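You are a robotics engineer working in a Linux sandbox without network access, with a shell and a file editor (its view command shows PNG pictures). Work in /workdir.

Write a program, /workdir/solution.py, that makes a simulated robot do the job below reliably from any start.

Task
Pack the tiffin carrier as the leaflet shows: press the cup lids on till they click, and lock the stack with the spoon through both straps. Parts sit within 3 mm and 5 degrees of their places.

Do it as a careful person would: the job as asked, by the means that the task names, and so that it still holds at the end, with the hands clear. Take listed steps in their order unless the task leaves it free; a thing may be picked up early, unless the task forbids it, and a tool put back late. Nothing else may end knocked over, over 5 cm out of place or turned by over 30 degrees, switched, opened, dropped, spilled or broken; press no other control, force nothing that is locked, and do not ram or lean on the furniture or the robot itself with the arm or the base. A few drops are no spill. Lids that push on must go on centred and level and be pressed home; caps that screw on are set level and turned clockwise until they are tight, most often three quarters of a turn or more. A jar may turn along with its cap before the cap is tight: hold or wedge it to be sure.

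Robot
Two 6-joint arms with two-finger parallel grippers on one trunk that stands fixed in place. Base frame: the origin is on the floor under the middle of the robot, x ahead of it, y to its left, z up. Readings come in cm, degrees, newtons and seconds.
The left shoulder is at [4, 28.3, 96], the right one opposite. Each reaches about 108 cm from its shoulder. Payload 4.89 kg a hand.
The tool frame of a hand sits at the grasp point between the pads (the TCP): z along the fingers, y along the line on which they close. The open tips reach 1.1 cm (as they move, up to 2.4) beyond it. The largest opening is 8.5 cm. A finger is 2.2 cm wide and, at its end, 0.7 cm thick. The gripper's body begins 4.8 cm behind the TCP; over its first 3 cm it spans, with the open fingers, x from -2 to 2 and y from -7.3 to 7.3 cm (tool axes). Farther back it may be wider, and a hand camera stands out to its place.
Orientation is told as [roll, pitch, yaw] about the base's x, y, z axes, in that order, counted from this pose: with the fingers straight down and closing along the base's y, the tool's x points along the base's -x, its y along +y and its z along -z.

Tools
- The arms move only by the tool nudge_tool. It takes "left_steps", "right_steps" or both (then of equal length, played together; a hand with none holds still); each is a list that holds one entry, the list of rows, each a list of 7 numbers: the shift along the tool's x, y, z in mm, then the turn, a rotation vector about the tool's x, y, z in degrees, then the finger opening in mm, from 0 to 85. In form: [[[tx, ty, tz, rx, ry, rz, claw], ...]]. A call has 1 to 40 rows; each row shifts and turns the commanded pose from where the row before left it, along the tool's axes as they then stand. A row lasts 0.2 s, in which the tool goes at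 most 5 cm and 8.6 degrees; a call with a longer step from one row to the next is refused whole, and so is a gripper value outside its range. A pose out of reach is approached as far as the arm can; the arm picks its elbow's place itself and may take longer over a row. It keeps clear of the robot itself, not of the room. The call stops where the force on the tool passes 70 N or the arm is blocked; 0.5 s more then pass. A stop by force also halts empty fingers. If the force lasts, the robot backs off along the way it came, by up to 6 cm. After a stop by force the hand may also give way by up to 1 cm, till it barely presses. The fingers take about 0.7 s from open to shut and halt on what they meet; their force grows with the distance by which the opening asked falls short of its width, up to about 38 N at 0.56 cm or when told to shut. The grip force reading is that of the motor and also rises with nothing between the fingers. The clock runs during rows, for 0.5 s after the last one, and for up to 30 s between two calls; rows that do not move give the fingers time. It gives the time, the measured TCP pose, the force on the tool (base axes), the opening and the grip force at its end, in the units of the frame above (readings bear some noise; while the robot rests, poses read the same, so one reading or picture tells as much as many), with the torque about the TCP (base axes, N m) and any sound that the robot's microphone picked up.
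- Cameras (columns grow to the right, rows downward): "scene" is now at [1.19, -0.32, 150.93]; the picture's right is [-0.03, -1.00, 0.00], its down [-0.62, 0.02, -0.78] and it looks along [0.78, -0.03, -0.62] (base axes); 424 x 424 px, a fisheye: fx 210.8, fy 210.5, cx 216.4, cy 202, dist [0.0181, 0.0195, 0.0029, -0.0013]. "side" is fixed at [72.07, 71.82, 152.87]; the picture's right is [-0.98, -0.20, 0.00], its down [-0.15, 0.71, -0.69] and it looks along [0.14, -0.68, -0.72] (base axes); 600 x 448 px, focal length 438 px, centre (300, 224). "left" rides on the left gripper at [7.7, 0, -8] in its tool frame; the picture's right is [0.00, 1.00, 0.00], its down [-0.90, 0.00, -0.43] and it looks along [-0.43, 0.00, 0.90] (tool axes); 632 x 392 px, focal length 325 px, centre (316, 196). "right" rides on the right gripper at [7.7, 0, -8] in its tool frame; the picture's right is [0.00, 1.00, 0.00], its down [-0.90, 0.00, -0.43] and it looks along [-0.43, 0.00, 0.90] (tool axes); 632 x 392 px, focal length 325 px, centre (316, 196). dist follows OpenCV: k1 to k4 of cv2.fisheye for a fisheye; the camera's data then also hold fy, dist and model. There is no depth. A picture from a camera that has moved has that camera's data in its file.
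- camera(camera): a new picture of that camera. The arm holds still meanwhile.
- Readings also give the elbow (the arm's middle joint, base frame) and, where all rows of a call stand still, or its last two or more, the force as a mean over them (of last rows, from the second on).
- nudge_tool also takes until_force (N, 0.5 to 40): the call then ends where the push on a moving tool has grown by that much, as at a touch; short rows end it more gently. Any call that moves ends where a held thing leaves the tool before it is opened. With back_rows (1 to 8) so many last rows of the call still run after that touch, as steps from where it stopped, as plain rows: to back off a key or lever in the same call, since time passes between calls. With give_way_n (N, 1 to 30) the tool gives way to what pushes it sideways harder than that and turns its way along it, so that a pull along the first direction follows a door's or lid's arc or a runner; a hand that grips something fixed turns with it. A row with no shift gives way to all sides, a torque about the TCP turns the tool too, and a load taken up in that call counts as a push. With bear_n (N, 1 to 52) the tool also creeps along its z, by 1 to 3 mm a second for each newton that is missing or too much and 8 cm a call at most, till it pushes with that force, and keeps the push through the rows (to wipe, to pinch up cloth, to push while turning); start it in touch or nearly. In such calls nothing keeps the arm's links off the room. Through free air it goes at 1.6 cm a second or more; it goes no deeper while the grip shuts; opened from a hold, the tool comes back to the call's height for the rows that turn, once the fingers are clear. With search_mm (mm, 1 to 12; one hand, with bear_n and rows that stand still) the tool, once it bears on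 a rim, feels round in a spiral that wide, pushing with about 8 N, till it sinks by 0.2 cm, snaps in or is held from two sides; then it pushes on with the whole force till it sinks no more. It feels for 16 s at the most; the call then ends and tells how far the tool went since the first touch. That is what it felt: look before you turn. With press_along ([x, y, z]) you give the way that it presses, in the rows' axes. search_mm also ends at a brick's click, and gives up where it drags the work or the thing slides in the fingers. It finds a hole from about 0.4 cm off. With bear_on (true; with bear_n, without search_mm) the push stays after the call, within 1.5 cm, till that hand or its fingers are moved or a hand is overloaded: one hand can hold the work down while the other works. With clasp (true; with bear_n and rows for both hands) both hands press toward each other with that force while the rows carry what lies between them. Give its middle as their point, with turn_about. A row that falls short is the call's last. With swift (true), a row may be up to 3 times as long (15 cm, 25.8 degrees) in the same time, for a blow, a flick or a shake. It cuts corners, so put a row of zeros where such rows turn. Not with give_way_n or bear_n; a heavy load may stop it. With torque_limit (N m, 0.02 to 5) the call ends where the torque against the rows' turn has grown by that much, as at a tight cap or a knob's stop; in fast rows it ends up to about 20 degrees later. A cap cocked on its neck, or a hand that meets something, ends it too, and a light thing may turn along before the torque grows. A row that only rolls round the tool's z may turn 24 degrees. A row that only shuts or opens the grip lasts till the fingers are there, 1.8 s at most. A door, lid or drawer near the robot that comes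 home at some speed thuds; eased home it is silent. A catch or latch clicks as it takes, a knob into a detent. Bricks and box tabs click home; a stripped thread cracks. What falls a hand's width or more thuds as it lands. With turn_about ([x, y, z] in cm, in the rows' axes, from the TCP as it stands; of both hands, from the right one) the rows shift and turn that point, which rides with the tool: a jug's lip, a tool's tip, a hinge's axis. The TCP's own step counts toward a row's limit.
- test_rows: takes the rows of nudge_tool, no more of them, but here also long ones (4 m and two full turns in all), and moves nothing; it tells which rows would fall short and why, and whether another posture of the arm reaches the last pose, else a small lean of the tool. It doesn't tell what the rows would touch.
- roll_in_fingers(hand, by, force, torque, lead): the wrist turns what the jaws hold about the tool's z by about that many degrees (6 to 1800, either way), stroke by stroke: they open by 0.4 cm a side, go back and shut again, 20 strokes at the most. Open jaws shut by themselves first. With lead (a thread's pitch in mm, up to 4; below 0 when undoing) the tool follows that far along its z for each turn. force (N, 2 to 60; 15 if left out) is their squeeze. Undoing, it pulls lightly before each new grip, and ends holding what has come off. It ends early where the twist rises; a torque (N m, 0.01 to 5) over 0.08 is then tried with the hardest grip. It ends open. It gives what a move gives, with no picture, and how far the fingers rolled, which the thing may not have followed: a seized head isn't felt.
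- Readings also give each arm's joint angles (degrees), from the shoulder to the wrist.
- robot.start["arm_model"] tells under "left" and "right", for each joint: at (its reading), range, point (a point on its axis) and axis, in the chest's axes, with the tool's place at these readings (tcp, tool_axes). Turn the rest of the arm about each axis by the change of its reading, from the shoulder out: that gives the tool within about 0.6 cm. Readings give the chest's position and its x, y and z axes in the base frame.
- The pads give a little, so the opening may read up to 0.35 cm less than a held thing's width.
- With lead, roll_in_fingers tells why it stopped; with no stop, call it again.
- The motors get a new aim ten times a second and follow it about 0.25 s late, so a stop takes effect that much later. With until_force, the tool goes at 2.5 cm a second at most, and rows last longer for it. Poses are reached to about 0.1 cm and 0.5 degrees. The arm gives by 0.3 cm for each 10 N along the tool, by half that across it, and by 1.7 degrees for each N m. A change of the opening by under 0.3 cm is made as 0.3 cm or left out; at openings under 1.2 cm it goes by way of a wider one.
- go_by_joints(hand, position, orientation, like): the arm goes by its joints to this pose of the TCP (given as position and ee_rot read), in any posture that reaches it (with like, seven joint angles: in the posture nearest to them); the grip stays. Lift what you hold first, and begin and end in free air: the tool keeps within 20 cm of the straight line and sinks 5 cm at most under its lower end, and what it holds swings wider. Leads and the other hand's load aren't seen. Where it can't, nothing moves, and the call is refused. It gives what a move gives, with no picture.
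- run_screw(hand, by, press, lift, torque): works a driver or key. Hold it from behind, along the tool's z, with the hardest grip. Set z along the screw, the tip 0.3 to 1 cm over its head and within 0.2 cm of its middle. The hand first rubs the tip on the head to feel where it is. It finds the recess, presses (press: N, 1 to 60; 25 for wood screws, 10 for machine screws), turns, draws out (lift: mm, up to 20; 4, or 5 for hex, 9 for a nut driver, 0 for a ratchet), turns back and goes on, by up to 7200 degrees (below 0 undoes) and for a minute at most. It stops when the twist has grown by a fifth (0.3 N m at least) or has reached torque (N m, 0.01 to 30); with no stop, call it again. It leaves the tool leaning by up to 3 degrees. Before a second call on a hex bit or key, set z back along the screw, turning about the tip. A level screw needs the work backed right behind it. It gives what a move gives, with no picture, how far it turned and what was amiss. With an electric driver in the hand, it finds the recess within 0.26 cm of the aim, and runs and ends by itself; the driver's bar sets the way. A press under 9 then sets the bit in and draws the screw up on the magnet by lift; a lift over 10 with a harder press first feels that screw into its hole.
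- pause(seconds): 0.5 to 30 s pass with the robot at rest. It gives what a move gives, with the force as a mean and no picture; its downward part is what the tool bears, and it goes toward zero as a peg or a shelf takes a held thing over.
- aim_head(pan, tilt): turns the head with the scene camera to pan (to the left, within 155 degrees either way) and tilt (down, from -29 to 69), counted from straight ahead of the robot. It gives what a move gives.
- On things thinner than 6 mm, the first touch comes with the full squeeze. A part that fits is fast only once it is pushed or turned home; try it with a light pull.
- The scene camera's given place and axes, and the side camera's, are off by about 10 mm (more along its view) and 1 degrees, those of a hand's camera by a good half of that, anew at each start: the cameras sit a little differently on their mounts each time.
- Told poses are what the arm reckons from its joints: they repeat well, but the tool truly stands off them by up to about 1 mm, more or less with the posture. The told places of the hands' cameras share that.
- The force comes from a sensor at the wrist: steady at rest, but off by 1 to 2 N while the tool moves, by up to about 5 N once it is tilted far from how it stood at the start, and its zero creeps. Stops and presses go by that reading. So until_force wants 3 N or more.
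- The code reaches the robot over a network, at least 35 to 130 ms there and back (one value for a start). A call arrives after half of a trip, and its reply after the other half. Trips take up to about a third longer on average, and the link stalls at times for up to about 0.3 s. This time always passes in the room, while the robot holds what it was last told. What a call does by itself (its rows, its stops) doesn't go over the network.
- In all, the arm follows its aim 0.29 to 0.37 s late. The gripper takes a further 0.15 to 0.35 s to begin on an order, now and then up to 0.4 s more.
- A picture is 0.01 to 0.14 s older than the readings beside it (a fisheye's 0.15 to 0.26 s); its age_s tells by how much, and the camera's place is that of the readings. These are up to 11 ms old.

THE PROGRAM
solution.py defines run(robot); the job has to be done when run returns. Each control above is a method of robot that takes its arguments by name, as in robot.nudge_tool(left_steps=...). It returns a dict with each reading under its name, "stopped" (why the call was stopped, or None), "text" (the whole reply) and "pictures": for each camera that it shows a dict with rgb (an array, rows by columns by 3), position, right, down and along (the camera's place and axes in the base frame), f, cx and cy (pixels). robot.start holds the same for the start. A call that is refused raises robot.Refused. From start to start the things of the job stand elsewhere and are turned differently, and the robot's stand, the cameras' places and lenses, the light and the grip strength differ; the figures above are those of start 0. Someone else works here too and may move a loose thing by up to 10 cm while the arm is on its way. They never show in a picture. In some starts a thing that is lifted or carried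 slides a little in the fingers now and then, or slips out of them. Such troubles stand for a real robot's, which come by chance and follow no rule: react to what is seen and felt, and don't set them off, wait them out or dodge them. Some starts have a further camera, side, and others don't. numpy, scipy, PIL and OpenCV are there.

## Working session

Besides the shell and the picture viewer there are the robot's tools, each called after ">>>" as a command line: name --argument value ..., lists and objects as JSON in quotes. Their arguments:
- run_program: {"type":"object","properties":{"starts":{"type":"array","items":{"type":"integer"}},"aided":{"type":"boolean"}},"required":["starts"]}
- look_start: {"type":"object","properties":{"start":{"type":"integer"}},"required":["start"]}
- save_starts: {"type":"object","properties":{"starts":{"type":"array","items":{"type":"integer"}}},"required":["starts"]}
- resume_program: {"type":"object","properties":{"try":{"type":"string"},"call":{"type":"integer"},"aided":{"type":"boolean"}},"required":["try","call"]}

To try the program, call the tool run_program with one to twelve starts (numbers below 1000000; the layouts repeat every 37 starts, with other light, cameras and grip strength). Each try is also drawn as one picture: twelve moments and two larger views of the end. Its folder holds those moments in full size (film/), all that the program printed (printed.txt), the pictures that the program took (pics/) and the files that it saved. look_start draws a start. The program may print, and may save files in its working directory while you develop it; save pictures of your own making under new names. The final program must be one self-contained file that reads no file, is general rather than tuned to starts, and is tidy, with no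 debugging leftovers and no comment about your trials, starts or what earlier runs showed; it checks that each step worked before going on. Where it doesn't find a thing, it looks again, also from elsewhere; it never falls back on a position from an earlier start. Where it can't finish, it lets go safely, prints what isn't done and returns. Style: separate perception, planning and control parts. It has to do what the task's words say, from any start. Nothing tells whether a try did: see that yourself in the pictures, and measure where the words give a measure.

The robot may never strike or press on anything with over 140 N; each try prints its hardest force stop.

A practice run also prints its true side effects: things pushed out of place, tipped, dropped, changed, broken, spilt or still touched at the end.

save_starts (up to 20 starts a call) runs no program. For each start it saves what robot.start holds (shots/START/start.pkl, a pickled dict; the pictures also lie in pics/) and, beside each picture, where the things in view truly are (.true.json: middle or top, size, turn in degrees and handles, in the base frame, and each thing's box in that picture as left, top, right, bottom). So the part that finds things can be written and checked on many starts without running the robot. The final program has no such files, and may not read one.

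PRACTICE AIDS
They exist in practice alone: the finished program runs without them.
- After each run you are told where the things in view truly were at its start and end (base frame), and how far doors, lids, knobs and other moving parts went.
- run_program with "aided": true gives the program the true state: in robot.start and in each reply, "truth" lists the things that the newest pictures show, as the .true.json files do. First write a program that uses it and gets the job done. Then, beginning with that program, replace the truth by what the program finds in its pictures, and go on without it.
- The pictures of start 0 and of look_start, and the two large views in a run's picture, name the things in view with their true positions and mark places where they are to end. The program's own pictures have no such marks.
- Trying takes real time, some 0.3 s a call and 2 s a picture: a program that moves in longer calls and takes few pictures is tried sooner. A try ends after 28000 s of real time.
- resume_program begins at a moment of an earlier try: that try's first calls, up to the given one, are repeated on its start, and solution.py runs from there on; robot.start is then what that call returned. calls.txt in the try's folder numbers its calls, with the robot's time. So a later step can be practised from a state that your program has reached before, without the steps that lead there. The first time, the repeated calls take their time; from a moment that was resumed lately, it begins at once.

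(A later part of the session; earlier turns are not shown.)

```bash
cd /workdir; cat src/p6_job.py
```

```text
# ======================================================================================
# The job
# ======================================================================================

class Unfinished(Exception):
    """The job can't go on."""


PARKED = {"left": pose([42, 40, 108], FINGERS_DOWN), "right": pose([42, -40, 108], FINGERS_DOWN)}
ATTEMPTS = 10
CLOSE_ENOUGH = 0.65  # share of the allowed error above which a part is put right


class Job:
    def __init__(self, robot):
        self.robot = robot
        self.arms = {side: Arm(robot, side) for side in ARM_BASE}
        self.ready = []  # the sides whose cameras are calibrated
        self.busy = None  # the arm that moved last
        self.scene = None
        self.doubtful = []  # spots that need another look
        self.origin = None  # the pose from which a part was last picked up
        self.stack_views = []  # of the stack as it is now; none if it has been touched since
        self.stack_lost = False

    # ---- moving about

    def travel(self, arm, goal, opening=None):
        """Take the hand through free air, with the other one out of its way."""
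        for other in self.arms.values():
            if other is not arm and norm(other.place - place_of(PARKED[other.side])) > 2:
                self.route(other, PARKED[other.side], WIDE_OPEN)
        self.route(arm, goal, opening)

    def route(self, arm, goal, opening):
        self.busy = arm
        arm.withdraw()
        corners = plan_route(Space(self.scene, arm.side), arm.pose, goal, max(arm.width, opening or 0), arm.held)
        if corners is None:
            raise NoWay("there is no clear way")
        if opening is not None:
            arm.claw = opening
        arm.move(corners)

    def nearest_arm(self, point):
        return self.arms[min(self.ready, key=lambda side: norm(point - ARM_BASE[side]))]

    def look_round(self, arm, target, distance, rolls):
        """Views of the target from several sides."""
        if posture(arm.side, arm.pose).roll * (rolls[-1] - rolls[0]) > 0:
            rolls = rolls[::-1]
        opening, views = None if arm.held else WIDE_OPEN, []
        for roll in rolls:
            tool = plan_view(Space(self.scene, arm.side), target, distance, roll, opening or arm.width, arm.held)
            if tool is not None:
                with contextlib.suppress(NoWay):
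                    self.travel(arm, tool, opening)
                    views.append(arm.look())
        if len(views) < 2:
            raise NoWay("the camera can't get there")
        return views

    # ---- finding the parts

    def locate_boards(self):
        pictures = [picture for name, picture in self.robot.start["pictures"].items() if name != "side"]
        for pan in (0, 40, -40, None):
            boards = find_boards(pictures)
            if min(board.score for board in boards) > 0.1:
                return boards
            if pan is not None:
                self.robot.aim_head(pan=pan, tilt=42)
                pictures.append(self.robot.camera(camera="scene")["pictures"]["scene"])
        raise Unfinished("the boards with the parts can't be seen")

    def survey(self):
        """Look over both boards and the gap between them, and calibrate the cameras on the way."""
        self.scene = scene = Scene(self.locate_boards())
        self.origin = scene.table
        gap_views = []
        for board, shapes, half_size in zip(scene.boards, (SMALL_PARTS, TINS), (32, 36)):
            arm = self.arms[min(ARM_BASE, key=lambda side: norm(board.place - ARM_BASE[side]))]
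            views = self.look_round(arm, board.middle, half_size + 6, range(-150, 151, 60))
            way = np.sign(posture(arm.side, arm.pose).roll)
            views += self.look_round(arm, place_of(scene.table), half_size + 6, (80 * way, -20 * way))
            gap_views += views[-2:]
            if arm.side not in self.ready:
                calibrate_by_pads(views)
                calibrate_by_board(views, board)
                plain = [shape for shape in shapes if shape in (CUP, HANDLE, *TINS)]
                calibrate(views, find_parts(plain, views, board.pose, half_size, tolerance=1.5))
            found = find_parts(shapes, views, board.pose, half_size, scene.parts())
            if arm.side not in self.ready:
                calibrate(views, [part for part in found if part.shape is not DUMPLING], 0.2)
                self.ready.append(arm.side)
            scene.loose += found
            for part in found:
                self.follow(part, views, leeway(part.shape), 0.2)
            seen = refined(board.shape, board.pose, views, found)
            board.pose = level_pose([*seen.place[:2], TABLE_HEIGHT], yaw_of(seen.pose))
        scene.loose += find_parts([FRAME], gap_views, scene.table, 26, scene.parts())

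    def look_over(self, spot, turn):
        """Check the parts round a spot on the table, and look there for those that are missing."""
        scene = self.scene
        centre = level_pose([*spot[:2], TABLE_HEIGHT], yaw_of(scene.table))
        views = self.look_round(self.nearest_arm(spot), place_of(centre), 34, np.arange(-140, 141, 70) + turn)
        for part in [part for part in scene.loose if norm((part.place - spot)[:2]) < 14]:
            if not self.follow(part, views, leeway(part.shape)):
                scene.remove(part)
        if scene.missing():
            scene.loose += find_parts(scene.missing(), views, centre, 22, scene.parts())

    def look_inside(self):
        """Look for the missing parts in the open top of the stack."""
        scene = self.scene
        floor = scene.stack.pose @ pose(place_of(scene.waiting()[0].seat)[2] * UP)
        known = [part for part in scene.parts() if part.shape in (CLOSED_CUP, *scene.missing())]
        finds = find_parts(scene.missing(), self.stack_views, floor, 8, known, tolerance=3)
        scene.loose += [part for part in finds if scene.in_stack(part.place)]

    def search(self):
        """Look at the doubtful spots, and then all over the table while a part is missing."""
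        scene = self.scene
        while self.doubtful:
            self.look_over(self.doubtful.pop(), 0)
        everywhere = [apply(scene.table, [x, y, 0]) for y in (-42, -22, 0, 22, 42) for x in (-7, 7)]
        everywhere.sort(key=lambda spot: norm(spot - place_of(self.origin)))
        for number, spot in enumerate([place_of(self.origin), *everywhere]):
            if scene.missing():
                with contextlib.suppress(NoWay):
                    self.look_over(spot, 3 * number)
            if scene.missing() and scene.stack and number == 0:
                self.look_inside()
        if scene.missing():
            raise Unfinished(f"the {scene.missing()[0].name} can't be found")

    def follow(self, part, views, freedom, slack=0.5):
        """Refine a part's pose from the views; tells whether they bear it out."""
        others = self.scene.parts(without=part)
        seen = fit(part, views, freedom, others, slack)
        if distance_between(seen, part) > 2 * slack:
            seen = fit(seen, views, freedom, others, slack)
        if seen.score < part.shape.least_score - 0.07 or part.shape is DUMPLING and not looks_right(seen, views):
            return False
        level = settled(seen, self.scene.rest_heights(seen))
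        if level:
            seen = fit(level, views, leeway(part.shape, height=0.001, tilt=0.01), others, slack=0.2)
        part.pose, part.score = seen.pose, seen.score
        return True

    def measure_stack(self, views, yaw):
        """The stack as the views show it, turned by about this much at most."""
        stack = self.scene.stack
        seen = fit(stack, views, [1.0, 1.0, 0.3, 0.01, 0.01, yaw], self.scene.parts(without=stack))
        if seen.score < 0.33:
            self.stack_lost = True
            raise Setback("the carrier isn't where it was")
        return seen

    def find_stack(self):
        scene = self.scene
        views = self.look_round(self.busy, scene.stack.middle, 34, range(-140, 141, 70))
        finds = find_parts([scene.stack.shape], views, scene.stack.pose, 14, height=scene.stack.shape.height)
        if not finds:
            raise Setback("the carrier can't be found")
        scene.move_stack(finds[0])
        self.stack_lost = False

    def inspect(self):
        """Measure the stack and what lies open in it."""
        scene = self.scene
        top = max((part.middle[2] for part in scene.packed.values()), default=scene.stack.middle[2])
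        views = self.look_round(self.busy, np.append(scene.stack.place[:2], top), 26, (-115, 0, 115))
        scene.move_stack(self.measure_stack(views, yaw=10.0))
        for part in list(scene.packed.values()):
            if not self.follow(part, views, leeway(part.shape)):
                scene.remove(part)
        handle = scene.packed.get(CROWN)
        if handle and misfit(handle, scene.seat_of(CROWN)) < 2.5:  # it hides the straps that it sits on
            seen = handle.pose
            scene.move_stack(replace(scene.stack, pose=level_pose(scene.stack.place, yaw_of(seen))))
            handle.pose = seen
        self.stack_views = views

    def take_stock(self):
        """Free the hands and make sure where everything is."""
        if self.stack_lost:
            self.find_stack()
        self.free_hands()
        if self.scene.stack and not self.stack_views:
            self.inspect()
        self.search()
        for part in self.scene.loose:
            if part.shape in FALLEN:
                self.stand_up(part)
                raise Setback(f"the {part.shape.kind.name} had fallen over")

    # ---- handling

    def grasp(self, part, plan):
        """Close the fingers on the part, after two looks at it on the way."""
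        arm, grip, scene = self.arms[plan.side], GRIPS[part.shape], self.scene
        inside, views = scene.in_stack(part.place), []
        freedom = leeway(part.shape, height=0.1, tilt=0.7)
        for stop in (0, 1, 2):
            way = way_to(scene, part.shape, part.pose, plan.grasp)
            if stop == 0:
                self.travel(arm, way[0], grip.release + 0.3 if inside else grip.opening)
            else:
                arm.way_out = way[stop - 1::-1]
                arm.creep([way[stop]])
            if stop < 2:
                views.append(arm.look())
                if not (self.follow(replace(part), views[-1:], freedom) and self.follow(part, views, freedom)):
                    if part in scene.loose:
                        scene.remove(part)
                    raise Setback(f"the {part.shape.name} isn't where it was")
        self.origin = part.pose
        arm.take_hold(part, grip, plan.grasp)
        scene.remove(part)
        if not inside:
            arm.way_out = arm.way_out[:1]
        return arm

    def bring(self, arm, target):
        """Carry the held part to just before target(), a pose that is measured anew on the way."""
        def way():
            return way_to(self.scene, arm.held.shape, target(), inverse(arm.held.pose))

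        inside = self.scene.in_stack(place_of(target()))
        self.travel(arm, way()[0 if inside else 1])
        views = [arm.look()]
        if inside:
            self.scene.move_stack(self.measure_stack(views, yaw=0.1))
            self.enter(arm, *way()[:2])
            self.scene.move_stack(self.measure_stack([*views, arm.look()], yaw=0.1))
        arm.way_out = way()[1::-1]

    def enter(self, arm, outer, near):
        """Go down between the straps; where the part lands on one of them, try a little to the side."""
        for aside in (0, 0.2, -0.2, 0.35, -0.35):
            offset = aside * self.scene.stack.pose[:3, 0]
            arm.way_out = [shifted(outer, offset)]
            arm.creep(arm.way_out)
            if not arm.feel([shifted(near, offset)], 5.0, 0.25):
                return
        raise Setback(f"the {arm.held.shape.name} won't go in between the straps")

    def seat(self, arm, target):
        """Set the held part on its seat; where it comes to rest too high, try a little to the side."""
        def lowered(offset):
            goal = shifted(target @ inverse(arm.held.pose), self.scene.stack.pose[:3, :2] @ offset)
            return arm.lower(goal, seating.rim)

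        seating, heights = SEATINGS.get(arm.held.shape, Seating([(0, 0)])), []
        for offset in seating.offsets:
            heights.append(lowered(offset))
            if heights[-1] < max(seating.too_high, min(heights[0] - 0.3, 0.8)):
                return
            arm.creep([shifted(arm.pose, max(0.35, seating.rim + 0.8 - heights[-1]) * UP)])
            arm.look()
        if min(heights) > 0.8:
            raise Setback(f"the {arm.held.shape.name} won't go down")
        lowered(seating.offsets[np.argmin(heights)])

    def put(self, arm, target):
        """Set the held part down at a pose on the table and take the hand away. Gives the part."""
        self.bring(arm, lambda: target)
        arm.lower(target @ inverse(arm.held.pose))
        part = arm.let_go()
        arm.withdraw()
        return part

    def set_down(self, arm, spots):
        """Put the held part at the first of these poses that the hand can get to."""
        for in_hand, spot in itertools.product((arm.held.pose, arm.as_taken), spots):
            arm.held.pose = in_hand
            turn = plan_turn(self.scene, arm.side, arm.held, spot)
            if turn is not None:
                return self.scene.loose.append(self.put(arm, spot @ turned(UP, turn)))
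        raise Unfinished(f"there is no free place for the {arm.held.shape.name}")

    def free_hands(self):
        """Put a held part back where it came from, if it lay level on the table there, or else near by."""
        for arm in self.arms.values():
            arm.withdraw()
            if arm.held:
                spots, place = free_spots(self.scene, arm.held, self.origin), place_of(self.origin)
                if tilt_of(self.origin) < 1 and place[2] < TABLE_HEIGHT + 3 and not self.scene.in_stack(place):
                    spots.insert(0, self.origin)
                self.set_down(arm, spots)

    def shift(self, part, spots):
        """Stand a part level on the first of these spots that it can be taken to."""
        for number, spot in enumerate(spots):
            plan = plan_transfer(self.scene, self.ready, part, spot)
            if plan:
                return self.set_down(self.grasp(part, plan), spots[number:])
        self.scene.remove(part)
        self.origin = part.pose
        raise Setback(f"the hands can't get at the {part.shape.name}")

    def stand_up(self, part):
        """Turn a fallen part toward upright and leave it to be found anew; or take it to where there is room."""
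        plan = plan_righting(self.scene, self.ready, part)
        if plan is None:
            return self.shift(part, free_spots(self.scene, part, self.scene.table))
        transfer, target = plan
        self.origin = self.put(self.grasp(part, transfer), target).pose

    def fetch(self, step, offset=np.eye(4)):
        """Bring a part for the step to just before its seat, or a pose off it. Gives the arm and that pose."""
        def target():
            return scene.seat_of(step) @ offset @ turned(UP, plan.turn)

        scene = self.scene
        for part in scene.candidates(step):
            plan = plan_transfer(scene, self.ready, part, scene.seat_of(step) @ offset)
            if plan:
                arm = self.grasp(part, plan)
                self.bring(arm, target)
                return arm, target()
        part = scene.candidates(step)[0]
        self.shift(part, free_spots(scene, part, part.pose))
        raise Setback(f"the {part.shape.name} had to be put where it can be gripped")

    def thread(self, arm, seat, start, end, enough):
        """Slide the held spoon from `start` to `end` short of its seat; tells how far short it stays.

        Where it butts before it is in far enough, it is drawn back and aimed a little differently.
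        """
        def at(short):
            return [threading_pose(seat, arm.held, short, *aim)]

        aim, aims, obstacle = np.zeros(2), [], np.inf
        while True:
            arm.feel(at(start), 4.0, 0.25)
            arm.way_out, free = at(LINED_UP), arm.force
            for short in steps(start, end, 2.6)[1:]:
                if arm.feel(at(short), 3.0, 0.07) or (arm.force - free) @ seat[:3, 0] > 2.5:
                    break
            short = arm.short_of(seat)
            if short < obstacle - 1.2:
                obstacle, aims = short, list(aim + AIMS[1:])
            if short < enough or not aims:
                return short
            aim, start = aims.pop(0), obstacle + 1.1

    def leave_spoon(self, arm, step):
        """Let go of the spoon where it is in the straps."""
        arm.way_out = way_to(self.scene, arm.held.shape, arm.pose @ arm.held.pose, inverse(arm.held.pose))[1::-1]
        self.scene.packed[step] = replace(arm.let_go(), shape=THREADED_SPOON)

    # ---- the steps

    def set_up_frame(self, step):
        """Stand the frame near its site, well within reach. If there is no room for it, make some."""
        scene, frame = self.scene, self.scene.candidates(step)[0]
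        spots = free_spots(scene, frame, scene.site)
        if not spots:
            others = [part for part in scene.loose if part is not frame]
            nearest = min(others, key=lambda part: norm(part.surface - place_of(scene.site)).min())
            return self.shift(nearest, free_spots(scene, nearest, nearest.pose))
        self.shift(frame, spots)
        scene.stack = Part(FRAME, level_pose([*scene.loose.pop().place[:2], TABLE_HEIGHT], yaw_of(scene.site)))
        scene.done.append(step)

    def install(self, step):
        arm, target = self.fetch(step)
        self.seat(arm, target)
        self.scene.packed[step] = arm.let_go()

    def close_cup(self, step):
        arm, target = self.fetch(step)
        arm.heard = ""
        self.seat(arm, target)
        if not arm.press_till_snap():
            raise Setback("the lid didn't click")
        self.scene.done.append(step)
        self.scene.packed[step.cup].shape = CLOSED_CUP
        arm.feel([shifted(arm.pose, 0.2 * UP)], 9.0, 0.1)  # so that the fingertips don't drag the cup
        arm.let_go()

    def start_spoon(self, step):
        """Take the spoon by its stem and thread it till the fingers touch the near strap."""
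        arm, target = self.fetch(step, pose(LINED_UP * X))
        arm.creep([target @ inverse(arm.held.pose)])
        arm.look()
        seat = self.scene.seat_of(step)
        if not PAST_TOUCH < self.thread(arm, seat, LINED_UP, PAST_TOUCH - 0.3, THROUGH) < THROUGH + 0.8:
            jammed = arm.feel(arm.way_out, 3.5, 0.15) and arm.short_of(seat) < LINED_UP / 2
            if not jammed:
                raise Setback("the spoon didn't go into the straps")
        self.leave_spoon(arm, step)

    def finish_spoon(self, step):
        """Take the spoon by its bowl and slide it home. If it sags, its tip has missed the far strap."""
        scene, found, seat = self.scene, self.scene.candidates(step)[0], self.scene.seat_of(step)
        scene.remove(found)
        scene.packed[step] = spoon = replace(found, shape=THREADED_SPOON)
        plan = plan_transfer(scene, self.ready, spoon, seat)
        if plan is None:
            raise Setback("the hands can't get at the spoon")
        arm = self.grasp(spoon, plan)
        along = apply(inverse(spoon.pose), found.place)[0]  # as seen from all round, better than by two looks
        arm.held.pose = arm.held.pose @ pose(along * X)
        try:
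            back = THROUGH + 1.5 - arm.short_of(seat)
            if tilt_of(found.pose) > 4 and back > 0:
                arm.feel([shifted(arm.pose, back * found.pose[:3, 0])], 3.5, 0.15)
            self.thread(arm, seat, arm.short_of(seat), 0, PAST_TOUCH)
        finally:
            scene.packed[step] = spoon
            if arm.held:
                self.leave_spoon(arm, step)

    def lock(self, step):
        def threaded():
            return self.scene.candidates(step)[0].place[2] > TABLE_HEIGHT + 10

        if not threaded():
            self.start_spoon(step)
            self.take_stock()
            self.stack_views = []
        if threaded():
            self.finish_spoon(step)

    def is_done(self, step, tries):
        """A part that has been put right several times may use up its whole tolerance."""
        if step not in self.scene.packed:
            return step in self.scene.done
        return misfit(self.scene.packed[step], self.scene.seat_of(step)) < CLOSE_ENOUGH + 0.15 * max(tries - 1, 0)

    def complete(self, tier):
        """Work at a group of steps till the pictures show that all of them are done."""
        methods = {FRAME: self.set_up_frame, LID: self.close_cup, SPOON: self.lock}
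        tries = dict.fromkeys(tier, 0)
        for _ in range(ATTEMPTS + 2 * len(tier)):
            try:
                self.take_stock()
                step = next((step for step in tier if not self.is_done(step, tries[step])), None)
                if step is None:
                    return self.scene.finish(tier)
                tries[step] += 1
                self.stack_views = []
                methods.get(step.shape, self.install)(step)
            except Setback as setback:
                print(f"Setback: {setback}.")
                self.doubtful = [self.busy.place]
        raise Unfinished("too many tries have failed")

    def do(self):
        self.survey()
        for tier in TIERS:
            self.complete(tier)

    def leave(self):
        """Put down what is held, straight below the hand if there is no better place, and take both hands clear."""
        for _ in range(3):
            with contextlib.suppress(Setback, Unfinished):
                self.free_hands()
        for arm in self.arms.values():
            with contextlib.suppress(Setback):
                if arm.held:
                    arm.way_out = [arm.pose]
                    arm.feel([shifted(arm.pose, (TABLE_HEIGHT - arm.place[2]) * UP)], 3.5, 0.25)
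                    arm.let_go()
                self.route(arm, PARKED[arm.side], WIDE_OPEN)


def run(robot):
    job = Job(robot)
    try:
        job.do()
        print("The carrier is packed and locked.")
    except (Setback, Unfinished, robot.Refused) as trouble:
        done = job.scene.done if job.scene else []
        print(f"Stopped: {trouble}. Not done:", ", ".join(step.name for step in STEPS if step not in done))
    if job.scene:
        job.leave()
```

```bash
cd /workdir; cat src/p5_control.py; cat dev/t_survey.py; cat dev/t_fall2.py
```

```text
# ======================================================================================
# Control
# ======================================================================================

MOST_ROWS, STILL = 40, np.zeros(6)


class Setback(Exception):
    """Something went wrong that a fresh look and another try may put right."""


class NoWay(Setback):
    """The arm can't get to where it should go."""


def rows_through(poses):
    """Steps in mm and degrees from pose to pose. The robot works in tenths, so each makes up for the last."""
    rows, reached, units = [], poses[0], np.array([10, 10, 10, 1, 1, 1])
    for goal in poses[1:]:
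        rows.append(np.round(units * step_of(inverse(reached) @ goal), 1))
        reached = nudged(reached, rows[-1] / units)
    return rows


class Arm:
    """One arm with its hand and camera. Poses are in the frame in which its pictures are told."""

    def __init__(self, robot, side):
        self.robot, self.side, self.lens = robot, side, Lens()
        self.claw = WIDE_OPEN  # the opening asked for
        self.held = None  # the part between the fingers, with its pose in the tool frame
        self.as_taken = None  # that pose when the fingers closed
        self.least_width = 0.0  # below which the fingers have lost it
        self.way_out = []  # poses that lead back into free air
        self.bias = np.zeros(3)  # of the tool's reading against the camera's
        self.heard = ""
        self.read(robot.start)

    def read(self, reply):
        def own(name):
            return reply[f"{self.side}_{name}"]

        axes = Rotation.from_euler("xyz", own("ee_rot"), degrees=True).as_matrix() @ FINGERS_DOWN
        self.pose, self.width = pose(own("position") - self.bias, axes), own("gripper_width")
        self.force = np.array(reply.get(f"{self.side}_mean force", own("wrist_force")))
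        self.heard += str(reply.get("heard", ""))

    @property
    def place(self):
        return place_of(self.pose)

    def short_of(self, seat):
        """How far the held part is out along the seat's x."""
        return place_of(inverse(seat) @ self.pose @ self.held.pose)[0]

    def look(self):
        """A new view, in which the held part is measured too."""
        picture = self.robot.camera(camera=self.side)["pictures"][self.side]
        self.lens.note(picture, shifted(self.pose, self.bias))
        view = View(picture, self.lens, self.width)
        self.bias += self.place - place_of(view.tool)
        self.pose = view.tool
        if self.held:
            view.held = seen_in_hand(self.held, view)
            self.held.pose = inverse(view.tool) @ view.held.pose
        return view

    def send(self, rows, **options):
        """Run rows of six numbers at the present opening. Gives the reason if they were cut short."""
        rows = [[*map(float, row), 10.0 * self.claw] for row in rows]
        reply = self.robot.nudge_tool(**{f"{self.side}_steps": [rows]}, **options)
        self.read(reply)
        if self.held and self.width < self.least_width:
            name, self.held = self.held.shape.name, None
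            raise Setback(f"the {name} slipped out of the fingers")
        return reply["stopped"] or ""

    def go(self, corners, stride, turn, **options):
        """Go along straight legs. Tells whether a touch ended it.

        A soft part is at times reported lost while it is still held, so that alone ends nothing.
        """
        for corner in corners:
            for _ in range(10):
                rows = rows_through(path_through(self.side, [self.pose, corner], stride, turn))
                stop = self.send([*rows, STILL, STILL][:MOST_ROWS], **options)
                if (stop or len(rows) <= MOST_ROWS) and "left the tool" not in stop:
                    break
            if stop:
                return True
        return False

    def move(self, corners):
        """Go briskly through free air."""
        if self.go(corners, 3.0 if self.held else 4.5, 8.3) or norm(self.place - place_of(corners[-1])) > 1:
            raise NoWay("the arm was held up on its way")

    def feel(self, corners, force, stride):
        """Go slowly, up to a touch with this force. Tells whether there was one."""
        return self.go(corners, stride, 4 * stride + 1, until_force=force)

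    def creep(self, corners, force=6.0):
        """Go slowly where there is little room and nothing should be touched."""
        if self.feel(corners, force, 0.5):
            raise Setback("the hand touched something")

    def wait(self, rows=3):
        self.send([STILL] * rows)

    def set_claw(self, opening):
        if opening != self.claw:
            self.claw = opening
            self.wait(1)

    def take_hold(self, part, grip, grasp):
        """Close the fingers, gently if the part is soft, and check that it is between them."""
        opening = self.claw
        if grip.squeeze:
            for margin in (0.68, 0.34):
                self.set_claw(grip.squeeze + margin)
        self.set_claw(grip.squeeze)
        self.wait(2)
        if abs(self.width - grip.width) > 0.25:
            self.set_claw(opening)
            raise Setback(f"the fingers didn't close on the {part.shape.name}")
        self.as_taken, self.least_width = inverse(grasp), self.width - 0.2
        self.held = replace(part, pose=self.as_taken)

    def let_go(self):
        """Gives the part that was held, at the pose where it was let go."""
        part, self.held = replace(self.held, pose=self.pose @ self.held.pose), None
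        self.set_claw(GRIPS[part.shape].release)
        self.wait(2)
        return part

    def lower(self, goal, rim=0.0):
        """Feel the held part down, with care at the height of a rim that it may catch on.

        Tells how far above the goal it came to rest.
        """
        def height():
            return self.place[2] - place_of(goal)[2]

        quick, slow, free = (5.0, 0.4), (4.0, 0.08), self.force[2]
        stages = [(height(), *quick), *([(rim + 0.4, *quick), (rim - 0.5, *slow)] if rim else []), (0.9, *quick),
                  (0.0, 3.0, 0.08) if self.held.shape is DUMPLING else (-0.5, *slow)]
        for level, force, stride in stages:
            if level <= height():
                if self.feel([shifted(goal, level * UP)], force, stride) or self.force[2] > free + 1.5:
                    break
        return height()

    def press_till_snap(self):
        """Push straight down, harder each time. Tells whether a snap was heard."""
        for force in (22.0, 28.0, 34.0):
            self.feel([shifted(self.pose, -1.9 * UP)], force, 0.05)
            if "snap" in self.heard:
                return True
        return False

    def withdraw(self):
        """Back out into free air the way the hand came."""
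        while self.way_out:
            if place_of(self.way_out[0])[2] > self.place[2] - 0.5:
                self.creep(self.way_out[:1], force=9.0)
            self.way_out.pop(0)
# offline survey on recorded views
exec(open('/workdir/dev/data2.py').read())
run=sys.argv[1]; log,S,idx,view=load2('/workdir/runs/'+run)
pics=[]
import json
for n in ('scene','left','right'):
    try:
        p=dict(log[0][2]['pictures'][n])
        if p.get('rgb') is None: raise KeyError
        pics.append(p)
    except KeyError: pass
boards=find_boards(pics); V=[view(i) for i in idx[:16]]
P=list({tuple(p.centre):p for v in V for p in v.truth}.values()); known=[]
for board,shapes,hs in zip(boards,(SMALL_PARTS,TINS),(32,36)):
    side=V[0].side if shapes is SMALL_PARTS else V[8].side; W=V[:8] if shapes is SMALL_PARTS else V[8:]
    if any(v.side!=side for v in W): W=[v for v in W if v.side==side]
    old=d6(W[0].lens.correction); t=time.process_time(); a=b=0
    if not(shapes is TINS and side==V[0].side):
        calibrate_by_pads(W); calibrate_by_board(W,board); a=d6(W[0].lens.correction)[3:5]
        plain=[s for s in shapes if s in (CUP,HANDLE,*TINS)]
        calibrate(W,find_parts(plain,W,board.pose,hs,tolerance=1.5))
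    F=find_parts(shapes,W,board.pose,hs,known); calibrate(W,[p for p in F if p.shape is not DUMPLING],.2); known+=F
    err=[min((norm((p.middle-q.centre)[:2 if p.shape is DIVIDER else 3]) for q in P if q.shape is p.shape),default=9) for p in F]
    print(run,side[0],'boot',a,'final',d6(W[0].lens.correction)[3:],'old',old[3:],f'{len(F)}/{len(shapes)}',' '.join(f'{p.shape.name}:{p.score:.2f}/{e:.1f}' for p,e in zip(F,err) if e>(.45 if p.shape is not DIVIDER else 1.8) or p.score<.5 and p.shape is not DUMPLING))
exec(open('/workdir/dev/data2.py').read())
for run,ii,p,kind in (('038_start4',range(224,233,2),[65.8,-26.7,74],CUP),('038_start14',range(407,416,2),[75.5,-31.3,74],LID)):
    log,S,idx,view=load2('/workdir/runs/'+run); V=[view(i) for i in ii]; sc=scene_at(S,ii[0])
    gone=min([q for q in sc.loose if q.shape is kind],key=lambda q:norm(q.place-p)); sc.remove(gone)
    t=time.time(); F=find_parts([kind],V,level_pose(np.add(p,[3,2,0]),yaw_of(sc.table)),22,sc.parts()); print([(f.shape.name,round(f.score,2),f.place,round(yaw_of(f.pose)),round(tilt_of(f.pose))) for f in F],round(time.time()-t,1))
    sc.loose+=F; t=time.time(); r=plan_righting(sc,['left','right'],F[0]); print(round(time.time()-t,1))
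    if r:
        tr_,T=r; A,B=F[0].pose@tr_.grasp,T@tr_.grasp; print(tr_.side,round(tr_.merit,2),'take',place_of(A),A[:3,2],A[:3,0],'put',place_of(B),B[:3,2],B[:3,0],'tilt',tilt_of(T))
        sp=Space(sc,tr_.side,without=F[0]); H=Part(F[0].shape,inverse(tr_.grasp))
        R=plan_route(sp,way_to(sc,F[0].shape,F[0].pose,tr_.grasp)[0],way_to(sc,F[0].shape,T,tr_.grasp)[1],4.7,H); print([place_of(c) for c in R])
```

```bash
cd /workdir; cat dev/data2.py; cat dev/trace.py; grep -n "GRIPS" -A32 src/p4_planning.py | sed -n 1,70p; ls runs | tail -40 | tr '\n' ' '
```

```text
exec(open('/workdir/dev/data.py').read())
def load2(run):
    """views of a traced run, with the lenses as they were calibrated"""
    log,S=pickle.load(open(run+'/log2.pkl','rb')); lens={k:Lens() for k in ARM_BASE}
    for k in lens: lens[k].correction=S[-1][2][k][0] if S else np.eye(4)
    for n,kw,r in log:
        if 'right_position' in r: last=r
        if n=='camera' and kw['camera'] in lens:
            k=kw['camera']; lens[k].note(r['pictures'][k],pose(last[k+'_position'],Rotation.from_euler('xyz',last[k+'_ee_rot'],degrees=True).as_matrix()@FINGERS_DOWN))
    files=sorted(f for f in glob.glob(run+'/pics/*.png') if not f.split('/')[-1].startswith('000'))
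    files.sort(key=lambda f:int(f.split('/')[-1].split('_')[0])); idx=[i for i,(n,kw,r) in enumerate(log) if n=='camera']; F=dict(zip(idx,files[-len(idx):]))
    def view(i):
        n,kw,r=log[i]; k=kw['camera']; last=next(q for _,_,q in log[i::-1] if 'right_position' in q)
        p=dict(r['pictures'][k]); p['rgb']=cv2.imread(F[i])[:,:,::-1]; assert k in F[i]
        v=View(p,lens[k],last[k+'_gripper_width']); v.index=i; v.side=k; v.file=F[i]; v.truth=[true_part(t) for t in r.get('truth') or [] if t['name'] in SH]; return v
    return log,S,idx,view
SHAPES={v.name:v for v in list(globals().values()) if isinstance(v,Shape)}
ST={s.name:s for s in STEPS}
def scene_at(S,call):
    d=[s[1] for s in S if s[0]<=call][-1]; P=lambda t:Part(SHAPES[t[0]],np.array(t[1]),t[2],t[3])
    sc=Scene([Part(b,np.array(T)) for b,T in zip(BOARDS,d['boards'])]); sc.loose=[P(t) for t in d['loose']]; sc.frame_missing=False
    sc.done=[ST[n] for n in d['done']]; sc.packed={ST[n]:P(t) for n,t in d['packed'].items()}
    if d['stack']:
        sc.stack=Part(FRAME,np.array(d['stack']))
        for s in sc.done[1:]:
            if s.shape.radius>6: sc.stack.shape=joined('stack',sc.stack.shape,s.shape,s.seat,period=180,rests=[0],doubts=FRAME.doubts,least_score=FRAME.least_score)
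    return sc


# ---- dev only
import time as _t, traceback as _tb, contextlib as _cl, pickle as _pk
np.set_printoptions(precision=2,suppress=True,linewidth=220)
_NAMES={'frame':'tiffin frame','stack':'tiffin frame','spoon':'locking spoon','threaded spoon':'locking spoon','lid':'relish cup lid','cover':'tiffin cover','divider':'tiffin divider','dumpling':'fried dumpling','deep tin':'deep tiffin tin','flatbread tin':'flatbread tin','cup':'relish cup','closed cup':'relish cup','handle':'tiffin handle','lying cup':'relish cup','upturned cup':'relish cup','upturned lid':'relish cup lid'}
_SHAPES={v.name:v for v in list(globals().values()) if isinstance(v,Shape)}
_RESUME=None; _RESUMES={}
class _Rec:
    def __init__(s,robot):
        s._r=robot; s.start=robot.start; s.Refused=robot.Refused; s.log=[('start',{},robot.start)]; s.truth=robot.start.get('truth') or []; s.t0=_t.time(); s.time=0
    def __getattr__(s,n):
        f=getattr(s._r,n)
        def g(**kw):
            r=f(**kw); s.time=r.get('time_s',s.time)
            if r.get('truth') and n=='camera': s.truth=r['truth']
            q=dict(r); q['pictures']={k:{**p,'rgb':None} for k,p in r.get('pictures',{}).items()}
            s.log.append((n,kw,q))
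            if r.get('stopped') and 'by as much as was asked' not in r['stopped'] or r.get('heard'): _say('   REPLY',(r.get('stopped') or '')[:130],r.get('heard',''))
            return r
        return g
def _say(*a): print(f'[{len(_R.log)-1}]',*a,flush=True)
def _true(part,truth=None):
    c=[t for t in (truth or _R.truth) if t['name']==_NAMES.get(part.shape.name)]
    if not c: return None
    t=min(c,key=lambda t:norm(np.array(t['centre'])-part.middle)); c=np.array(t['centre'],float); c[2]-=t['size'][2]/2
    if 'spoon' in part.shape.name: c[2]+=.5
    if part.shape is DIVIDER: c=c-1.35*heading(t['yaw']+90)
    return c,t['yaw'],t['tilt']
def _err(part):
    t=_true(part); s=f'{part.shape.name} s{part.score:.2f} tilt {tilt_of(part.pose):.1f}'
    if t is None or norm(part.place-t[0])>4: return s+f' at {part.place}'
    per=part.shape.period or (180 if part.shape.name=='stack' else 0)
    return s+f'/{t[2]} err {part.place-t[0]}'+(f' yaw {wrapped(yaw_of(part.pose)-t[1],per):.1f}' if per else '')
def _wrap(cls,name,before=None,after=None):
    f=getattr(cls,name,None)
    if f is None: return
    def g(s,*a,**k):
        m=before(s,*a,**k) if before else None
        r=f(s,*a,**k)
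        if after: after(s,r,m,*a,**k)
        return r
    setattr(cls,name,g)
def _state(j):
    sc=j.scene; P=lambda p:(p.shape.name,p.pose.tolist(),float(p.score),float(p.redness))
    _S.append((len(_R.log)-1,dict(boards=[b.pose.tolist() for b in sc.boards],loose=[P(p) for p in sc.loose],stack=sc.stack and sc.stack.pose.tolist(),packed={s.name:P(p) for s,p in sc.packed.items()},done=[s.name for s in sc.done],
        arms={k:(a.lens.correction.tolist(),a.lens.told_mount.tolist(),a.bias.tolist(),float(a.claw)) for k,a in j.arms.items()},ready=j.ready,busy=j.busy.side),{k:(a.lens.correction,0) for k,a in j.arms.items()}))
    _pk.dump((_R.log,_S),open('log2.pkl','wb'))
def _restore(j,r,m,robot):
    global _J; _J=j
    d=_RESUME
    if not d: return
    ST={s.name:s for s in STEPS}; P=lambda t:Part(_SHAPES[t[0]],np.array(t[1]),t[2],t[3])
    j.scene=sc=Scene([Part(b,np.array(T)) for b,T in zip(BOARDS,d['boards'])]); sc.loose=[P(t) for t in d['loose']]; j.origin=sc.table
    sc.done=[ST[n] for n in d['done']]; sc.packed={ST[n]:P(t) for n,t in d['packed'].items()}
    if d['stack']:
        sc.stack=Part(FRAME,np.array(d['stack']))
        for s in sc.done[1:]:
            if s.shape.radius>6: sc.stack.shape=joined('stack',sc.stack.shape,s.shape,s.seat,period=180,rests=[0],doubts=FRAME.doubts,least_score=FRAME.least_score)
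    for k,(c,z,b,claw) in d['arms'].items():
        a=j.arms[k]; a.lens.correction,a.bias,a.claw=np.array(c),np.array(b),claw; a.read(robot.start); a.lens.told_mount,a.lens.count=(np.array(z) if z else MOUNT),100
    j.ready,j.busy=d['ready'],j.arms[d['busy']]
_S=[]
def _insp(j,r,m,*a):
    sc=j.scene; t0=_true(sc.stack)
    for st,p in sc.packed.items():
        e=inverse(sc.stack.pose@st.seat)@p.pose; t=_true(p); tr=''
        if t and t0:
            F=level_pose(t0[0],yaw_of(sc.stack.pose)+wrapped(t0[1]-yaw_of(sc.stack.pose),180)); tr=f'true {apply(inverse(F@st.seat),t[0])} {t[2]}'
        _say(f'  SEAT {st.name} s{p.score:.2f} off {place_of(e)} tilt {tilt_of(e):.1f} yaw {wrapped(yaw_of(e),p.shape.period or .001):.1f} misfit {misfit(p,sc.seat_of(st)):.2f}',tr)
_wrap(Job,'__init__',after=_restore)
_wrap(Job,'survey',after=lambda j,r,m:_RESUME or _say('survey missing',[s.name for s in j.scene.missing()],[round(float(b.score),2) for b in j.scene.boards],'\n   ',{k:step_of(a.lens.correction) for k,a in j.arms.items()},'\n   ',' '.join(f'{p.shape.name}:{p.score:.2f}/{tilt_of(p.pose):.0f}' for p in j.scene.loose)))
_wrap(Job,'grasp',before=lambda j,p,plan:_say(f'PICK {p.shape.name} {p.place} {plan.side} slant {180-tilt_of(plan.grasp):.0f} merit {plan.merit:.2f} t={_t.time()-_R.t0:.0f} sim={_R.time:.0f}'))
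_wrap(Job,'follow',after=lambda j,r,m,p,v,*a:_say('   follow',len(v),r,_err(p),_RAW[0]) if len(v)==2 or not r else None)
_fit=fit
def fit(part,views,freedom,*a,**k):
    r=_fit(part,views,freedom,*a,**k)
    if list(freedom[:3])==[1,1,.3]: _say('   stack',len(views),_err(r))
    elif list(freedom[:3])==[2,2,.1] or (part.shape.name!='stack' and len(views)==3 and freedom[2]==2 and k=={} and len(a)==2): _RAW[0]=f'raw s{r.score:.2f} z {r.place[2]:.2f} t {tilt_of(r.pose):.1f}'
    return r
_RAW=['']
_wrap(Job,'find_stack',after=lambda j,r,m:_say('FOUND STACK',_err(j.scene.stack)))
_wrap(Arm,'feel',after=lambda a,r,m,c,f,s:s==.07 and _say('   thread hit',r,f'short {a.short_of(_J.scene.seat_of(LOCK)):.2f}',(a.place-place_of(c[0])),'tip',apply(inverse(_J.scene.seat_of(LOCK))@a.pose@a.held.pose,TIP*X)[1:],'F',a.force))
_complete,_survey=Job.complete,Job.survey
Job.complete=lambda j,t:None if t[-1] in j.scene.done else _complete(j,t)
Job.survey=lambda j:None if j.scene else _survey(j)
_wrap(Arm,'look',before=lambda a:a.held and a.held.pose.copy(),after=lambda a,v,m:a.held and _say('   held',_err(v.held),'moved',step_of(a.held.pose@inverse(m))))
_wrap(Arm,'lower',after=lambda a,r,m,goal,*k:_say(f'   lowered {r:.2f} miss {a.place-place_of(goal)} F {a.force} w {a.width}'))
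_wrap(Job,'inspect',after=_insp)
_wrap(Job,'take_stock',after=lambda j,r,m:(_state(j),_say('  stock')))
_wrap(Job,'look_over',before=lambda j,spot,t:_say('look over',spot,[s.name for s in j.scene.missing()]),after=lambda j,r,m,*a:_say('   now missing',[s.name for s in j.scene.missing()],_err(j.scene.loose[-1]) if j.scene.loose else ''))
_run=run
def run(robot):
    global _R,_RESUME
    _R=_Rec(robot); t=robot.start.get('time_s',1e9)
    if _RESUMES and t>0: _RESUME=_RESUMES[min(_RESUMES,key=lambda k:abs(k-t))]
    with open('out.txt','w') as f, _cl.redirect_stdout(f):
        try: _run(_R)
        except Exception: print(_tb.format_exc())
        _say(f'END t={_t.time()-_R.t0:.0f} cpu={_t.process_time():.0f} sim={_R.time:.0f}')
    _pk.dump((_R.log,_S),open('log2.pkl','wb'))
    print(''.join(l for l in open('out.txt') if l.startswith(('Setback','Stopped','The carrier','Traceback')))[-600:])
73:GRIPS = {
74-    FRAME: Grip((6.4, 0, 16), 0.3, 3.0, 2.5, either_way(0, 15, 30), yaws=(90, 270), spins=(0, 180)),
75-    DEEP_TIN: wall_grip(3.5), BREAD_TIN: wall_grip(2.1), COVER: wall_grip(1.0),
76-    CUP: Grip((0, 0, 1.75), 4.7, 6.4, 5.2, either_way(0, 8, 14, 28), spins=tuple(range(0, 360, 5))),
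77-    LID: Grip((0, 0, 1.05), 1.4, 3.4, 2.1, either_way(0, 8, 14, 28, 40)),
78-    CLOSED_CUP: Grip((0, 0, 3.6), 1.4, 2.4, 2.1, either_way(0, 8, 14)),
79-    DIVIDER: Grip((0, 0, 2.25), 1.25, 3.2, 2.0, either_way(0, 10, 20), near=6.5),
80-    DUMPLING: Grip((0, 0, 0.98), 3.75, 5.8, 4.3, either_way(0, 3, 12, 16, 30), squeeze=3.66),
81-    HANDLE: Grip((0, 0, 3.7), 1.6, 3.6, 3.0, (0,), sways=either_way(0, 12, 24), spins=(0, 180)),
82-    SPOON: Grip((3.75, 0, -0.3), 1.0, 2.0, 2.0, (-22,), either_way(0, 5, 10, 15, 20), yaws=(180,), spins=(0,)),
83-    THREADED_SPOON: Grip((BOWL - 0.1, 0, -1.0), 3.15, 4.8, 4.4, (-26,), either_way(0, 4), yaws=(180,), spins=(0,)),
84-    LYING_CUP: Grip((0.5, 0, 2.35), 4.7, 6.4, 5.8, either_way(0, 35, 45, 55), yaws=(0, 180), spins=(0,), depth=1),
85-    UPTURNED_CUP: Grip((0, 0, 1.6), 4.7, 6.4, 5.8, either_way(0, 35, 45, 55), depth=1),
86-    UPTURNED_LID: Grip((0, 0, 1.55), 4.9, 6.4, 6.4, either_way(0, 25, 48, 55, 62, 75), depth=1),
87-}
88-# The turns about its y that bring a fallen part nearer to upright, the best first. A lid drops the rest of the way.
89-RIGHTING = {LYING_CUP: [-90], UPTURNED_CUP: either_way(90), UPTURNED_LID: [140, -140, 120, -120, 108, -108]}
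90-
91-
92-@dataclass
93-class Seating:
94-    """How a kind of part is brought down on its seat."""
95-    offsets: list  # in the frame's axes, tried in turn while it comes to rest too high
96-    too_high: float = 0.45
97-    rim: float = 0.0  # the height over its seat at which it may catch on the way
98-
99-
100-CROSS = [(0, 0), (0, 0.15), (0, -0.15), (0.15, 0), (-0.15, 0)]
101-SEATINGS = {
102-    **dict.fromkeys(TINS, Seating(CROSS, 0.3)), LID: Seating(CROSS),
103-    DIVIDER: Seating([(0, 0), *(r * heading(a)[:2] for r in (0.16, 0.3) for a in (30, 150, 270))], rim=5.5),
104-    HANDLE: Seating([(x, y) for y in (0, 0.25, -0.25) for x in (0, 0.1, -0.1, 0.2, -0.2)], rim=1.95),
105-}
--
324:    inside, last = scene.in_stack(place_of(target)), GRIPS[shape].near
325-    rise = max(scene.overhead - place_of(target)[2], last + 1) if inside else last + 5.5
326-    axis = target[:3, 2] if tilt_of(target) < 60 and shape.kind is shape else UP
327-    near = shifted(target @ grasp, last * axis)
328-    if inside and shape.radius > 3:
329-        outer = shifted(near, (rise - last) * UP)
330-    else:
331-        outer = near @ pose((last - rise) / max(abs(near[:3, 2] @ axis), 0.5) * UP)
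332-    return [outer, near, target @ grasp]
333-
334-
335-def threading_pose(seat, held, short, aside, up):
336-    """The tool's pose with the held spoon this far short of its seat and its tip aimed this far off.
337-
338-    The spoon swings about the point that lies in the near strap when the tip is at the far one.
339-    """
340-    span = 12.8
341-    swing = pose(axes=rotation(np.degrees([0, up, -aside]) / span))
342-    return seat @ pose([short + TIP + span, 0, WINDOW_PLAY]) @ swing @ pose(-(TIP + span) * X) @ inverse(held.pose)
343-
344-
345-@dataclass
346-class Transfer:
347-    side: str
348-    grasp: np.ndarray  # the tool in the part's frame
349-    turn: float  # of the part on its seat, by which it doesn't look any different
350-    merit: float
351-
352-
353-def turns_of(shape):
354:    return range(0, 360, shape.period) if shape.period else GRIPS[shape].spins
355-
356-
357-def plan_transfer(scene, sides, part, target):
358-    """The best way for one of the arms to take the part and to put it at the target; or None."""
359-    for higher in (0, 0.2, 0.4):
029_start1 029_start10 029_start11 029_start12 029_start2 029_start22 029_start36 029_start4 029_start5 029_start8 029_start9 030_start0 031_start0 032_start0 033_start0 034_start6 035_start6 036_start6 037_start6 038_start0 038_start11 038_start12 038_start13 038_start14 038_start15 038_start16 038_start18 038_start2 038_start22 038_start36 038_start4 039_start4 040_start4 041_start14 042_start0 042_start1 042_start18 043_start1 043_start14 043_start18 
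```

```bash
cd /workdir; grep -v "held\|follow\|SEAT\|stack \|lowered" runs/043_start18/out.txt | head -70 | cut -c1-260; OMP_NUM_THREADS=1 python3 dev/t_survey.py 043_start18; cat dev/data.py | head -40
```

```text
[39] survey missing ['spoon'] [0.43, 0.42] 
    {'left': array([-0.12, -0.3 , -1.4 , -0.01, -0.38,  0.13]), 'right': array([-0.27,  0.42,  0.28,  0.01, -0.73, -0.27])} 
    handle:0.72/0 cup:0.64/0 cup:0.64/0 cup:0.62/0 lid:0.60/0 lid:0.57/0 dumpling:0.60/0 dumpling:0.56/0 divider:0.53/0 upturned lid:0.50/55 dumpling:0.59/0 flatbread tin:0.65/0 deep tin:0.63/0 deep tin:0.62/0 cover:0.66/15 frame:0.60/0
[39] look over [ 78.02 -12.98  74.  ] ['spoon']
[52]    now missing ['spoon'] frame s0.61 tilt 0.0/0 err [0.04 0.03 0.05] yaw 0.1
[52] look over [ 72.51 -13.46  74.  ] ['spoon']
[62]    now missing ['spoon'] frame s0.62 tilt 0.0/0 err [0.06 0.03 0.05] yaw 0.0
[62] look over [ 86.51 -13.42  74.  ] ['spoon']
[72]    now missing ['spoon'] frame s0.61 tilt 0.0/0 err [0.05 0.01 0.05] yaw 0.1
[72] look over [72.44  8.54 74.  ] ['spoon']
[85]    now missing ['spoon'] frame s0.61 tilt 0.0/0 err [0.05 0.01 0.05] yaw 0.1
[85] look over [ 72.57 -35.46  74.  ] ['spoon']
[98]    now missing [] spoon s0.71 tilt 1.5/0 err [ 0.1  -0.01  0.02] yaw 0.3
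[98] PICK dumpling [ 80.99 -30.95  75.6 ] right slant 0 merit 1.50 t=108 sim=195
[110] PROBE 3.95 3.96/0.3 3.96/0.3 3.96/0.0
[116] PROBE 3.88 3.96/0.1 3.96/0.1 3.96/0.2
[122] PROBE 3.82 3.72/1.7 3.72/1.3 3.72/1.7
[128] PROBE 3.76 3.79/1.0 3.79/0.1 3.79/0.4
[134] PROBE 3.7 3.77/1.0 3.77/0.9 3.77/1.2
[140] PROBE 3.64 3.72/1.6 3.72/1.4 3.72/1.0
[146] PROBE 3.58 3.53/2.6 3.53/2.6 3.53/2.6
[149] PICK dumpling [ 81.   -37.73  75.6 ] right slant 0 merit 1.50 t=141 sim=273
[160] PROBE 3.95 3.96/0.1 3.96/0.1 3.96/0.1
[166] PROBE 3.88 3.89/0.6 3.89/0.0 3.89/0.1
[172] PROBE 3.82 3.89/0.1 3.91/0.7 3.89/0.7
[178] PROBE 3.76 3.65/1.5 3.65/1.5 3.65/1.9
[184] PROBE 3.7 3.77/0.6 3.77/0.6 3.77/0.6
[190] PROBE 3.64 3.67/1.1 3.67/1.5 3.67/1.0
[196] PROBE 3.58 3.65/1.5 3.65/1.3 3.65/1.6
[199] PICK dumpling [ 94.43 -55.03  75.6 ] right slant 3 merit 1.35 t=168 sim=345
[210] PROBE 3.95 4.01/0.1 4.01/0.1 4.01/0.0
[216] PROBE 3.88 3.91/0.1 3.91/0.7 3.91/0.1
[222] PROBE 3.82 3.84/0.9 3.84/1.0 3.84/0.5
[228] PROBE 3.76 3.79/1.2 3.79/1.3 3.79/0.2
[234] PROBE 3.7 3.72/1.1 3.72/1.0 3.72/0.9
[240] PROBE 3.64 3.67/0.9 3.67/1.9 3.67/1.6
[246] PROBE 3.58 3.60/0.5 3.60/1.0 3.60/1.3
[249] TOPPLE cup
[249] PICK cup [ 65.66 -30.46  75.6 ] right slant 35 merit 1.36 t=198 sim=413
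[268] look over [ 73.3  -25.78  76.47] ['cup']
[279]    now missing [] lying cup s0.52 tilt 0.4/89 err [ 0.04 -0.03 -0.85] yaw 89.6
[279] no topple plan lying cup
[279] TOPPLE cup
[279] PICK cup [ 65.08 -48.77  75.6 ] right slant 55 merit 1.31 t=230 sim=478
[299] look over [ 70.26 -32.75  77.94] ['cup']
[310]    now missing [] lying cup s0.52 tilt 1.4/89 err [ 0.14 -0.02 -0.91] yaw -92.1
[310] TOPPLE lid
[310] PICK lid [ 66.21 -56.58  75.6 ] right slant 55 merit 0.48 t=259 sim=549
[330] look over [ 73.57 -39.94  78.24] ['lid']
[341]    now missing [] upturned lid s0.66 tilt 0.8/180 err [ 0.1   0.02 -0.  ]
[341] NOW [('upturned lid', 55), ('lying cup', 0), ('lying cup', 0), ('upturned lid', 1)]
[341] PICK upturned lid [ 91.01 -69.9   75.  ] right slant 75 merit 1.00 t=284 sim=616
Setback: the upturned lid isn't where it was
[344] look over [ 91.11 -69.15  86.28] ['lid']
[356]    now missing ['lid'] upturned lid s0.66 tilt 0.8/180 err [ 0.1   0.02 -0.  ]
[356] look over [ 73.57 -39.94  78.24] ['lid']
[366]    now missing ['lid'] upturned lid s0.65 tilt 0.0/180 err [ 0.07  0.01 -0.  ]
[366] look over [ 72.57 -35.46  74.  ] ['lid']
[376]    now missing ['lid'] upturned lid s0.65 tilt 0.0/180 err [ 0.09  0.01 -0.  ]
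[376] look over [ 86.57 -35.42  74.  ] ['lid']
[386]    now missing ['lid'] upturned lid s0.65 tilt 0.0/180 err [ 0.09  0.01 -0.  ]
[386] look over [ 72.63 -55.46  74.  ] ['lid']
[396]    now missing ['lid'] upturned lid s0.67 tilt 0.0/180 err [0.05 0.05 0.  ]
[396] look over [ 86.63 -55.42  74.  ] ['lid']
[406]    now missing ['lid'] upturned lid s0.67 tilt 0.0/180 err [0.05 0.05 0.  ]
[406] look over [ 72.51 -13.46  74.  ] ['lid']
[416]    now missing [] upturned lid s0.53 tilt 51.0 at [61.64  3.28 74.81]
[416] PICK lying cup [ 72.49 -24.54  74.  ] right slant 55 merit 1.07 t=339 sim=741
Setback: the cup had fallen over
[436] look over [ 86.02 -26.77  85.92] ['cup']
043_start18 r boot [ 0.  -0.9] final [ 0.03 -0.74 -0.27] old [ 0.01 -0.73 -0.27] 12/12 lid:0.56/12.3 upturned lid:0.50/9.0
043_start18 l boot [ 0.  -0.3] final [-0.03 -0.42  0.13] old [-0.01 -0.38  0.13] 4/4 
import sys,pickle,time,glob,re; sys.path.insert(0,'/workdir')
import numpy as np
for f in ('p1_geometry','p2_models','p3_perception','p4_planning'): exec(compile(open(f'/workdir/src/{f}.py').read(),f,'exec'))
np.set_printoptions(precision=2,suppress=True,linewidth=200)
SH={'tiffin frame':FRAME,'locking spoon':SPOON,'relish cup lid':LID,'tiffin cover':COVER,'tiffin divider':DIVIDER,'fried dumpling':DUMPLING,'deep tiffin tin':DEEP_TIN,'flatbread tin':BREAD_TIN,'relish cup':CUP,'tiffin handle':HANDLE}
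def true_part(t):
    s=SH[t['name']]; c=np.array(t['centre'],float); c[2]-=t['size'][2]/2
    if s is SPOON: c[2]+=.5
    if s is DIVIDER: c=c-1.35*heading(t['yaw']+90)
    p=Part(s,level_pose(c,t['yaw'])); p.tilt=t['tilt']; p.centre=np.array(t['centre']); return p
def load(run):
    log=pickle.load(open(run+'/log.pkl','rb')); lens={'left':Lens(),'right':Lens()}; V={'left':[],'right':[]}; T={}; last=log[0][2]
    for i,(n,kw,r) in enumerate(log):
        if 'right_position' in r: last=r
        for t in r.get('truth') or []: T[(t['name'],tuple(t['centre']))]=t
        if n=='camera' and kw['camera'] in V:
            k=kw['camera']; v=View(r['pictures'][k],lens[k],last[k+'_gripper_width']); v.index=i; v.truth=r.get('truth'); V[k].append(v)
    return log,V,[true_part(t) for t in T.values()]
def draw(view,parts,scale=1,box=None,others=True,gain=None):
    im=view.rgb[:,:,::-1]; 
    x0,y0,x1,y1=box or (0,0,632,392)
    im=cv2.warpAffine(im,np.float32([[scale,0,(-x0+.5)*scale-.5],[0,scale,(-y0+.5)*scale-.5]]),(int((x1-x0)*scale),int((y1-y0)*scale)),flags=cv2.INTER_CUBIC)
    im=np.uint8(np.clip(im/(gain or np.percentile(im,99.5)),0,1)**.8*255).copy()
    for p in parts:
        ch=visible_samples(p,view,[q for q in parts if q is not p] if others else [])
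        P=edge_points(moved(p.pose,p.shape.edges[ch]),place_of(view.camera))
        for u,v in (view.project(P)-[x0,y0]+.5)*scale-.5: cv2.circle(im,(int(round(u)),int(round(v))),1 if scale>2 else 0,(0,255,0),-1)
    return im
def crop(view,part,parts=None,size=240):
    uv=view.project(apply(part.pose,part.shape.surface)); c=(uv.max(0)+uv.min(0))/2; h=(uv.max(0)-uv.min(0)).max()*.56
    return cv2.resize(draw(view,[part] if parts is None else parts,size/(2*h),(c[0]-h,c[1]-h,c[0]+h,c[1]+h)),(size,size))
def d6(T): return np.r_[place_of(T),rotation_vector(T[:3,:3])]
def true_lens(W,P):
    """lens from the true heights of flat parts, without the pads"""
    calibrate_by_pads(W); lens=W[0].lens
    flat=[p for p in P if p.tilt<1 and p.shape in (CUP,LID,DEEP_TIN,BREAD_TIN,COVER,FRAME)]
    flat=[p for p in flat if fit(p,W,leeway(p.shape)).score>.3]
    for it,spread in enumerate([.3,.2,.15,.1,.06,.06,.06]):
        N=np.eye(6)*.1; g=np.zeros(6)
        for p in flat:
```

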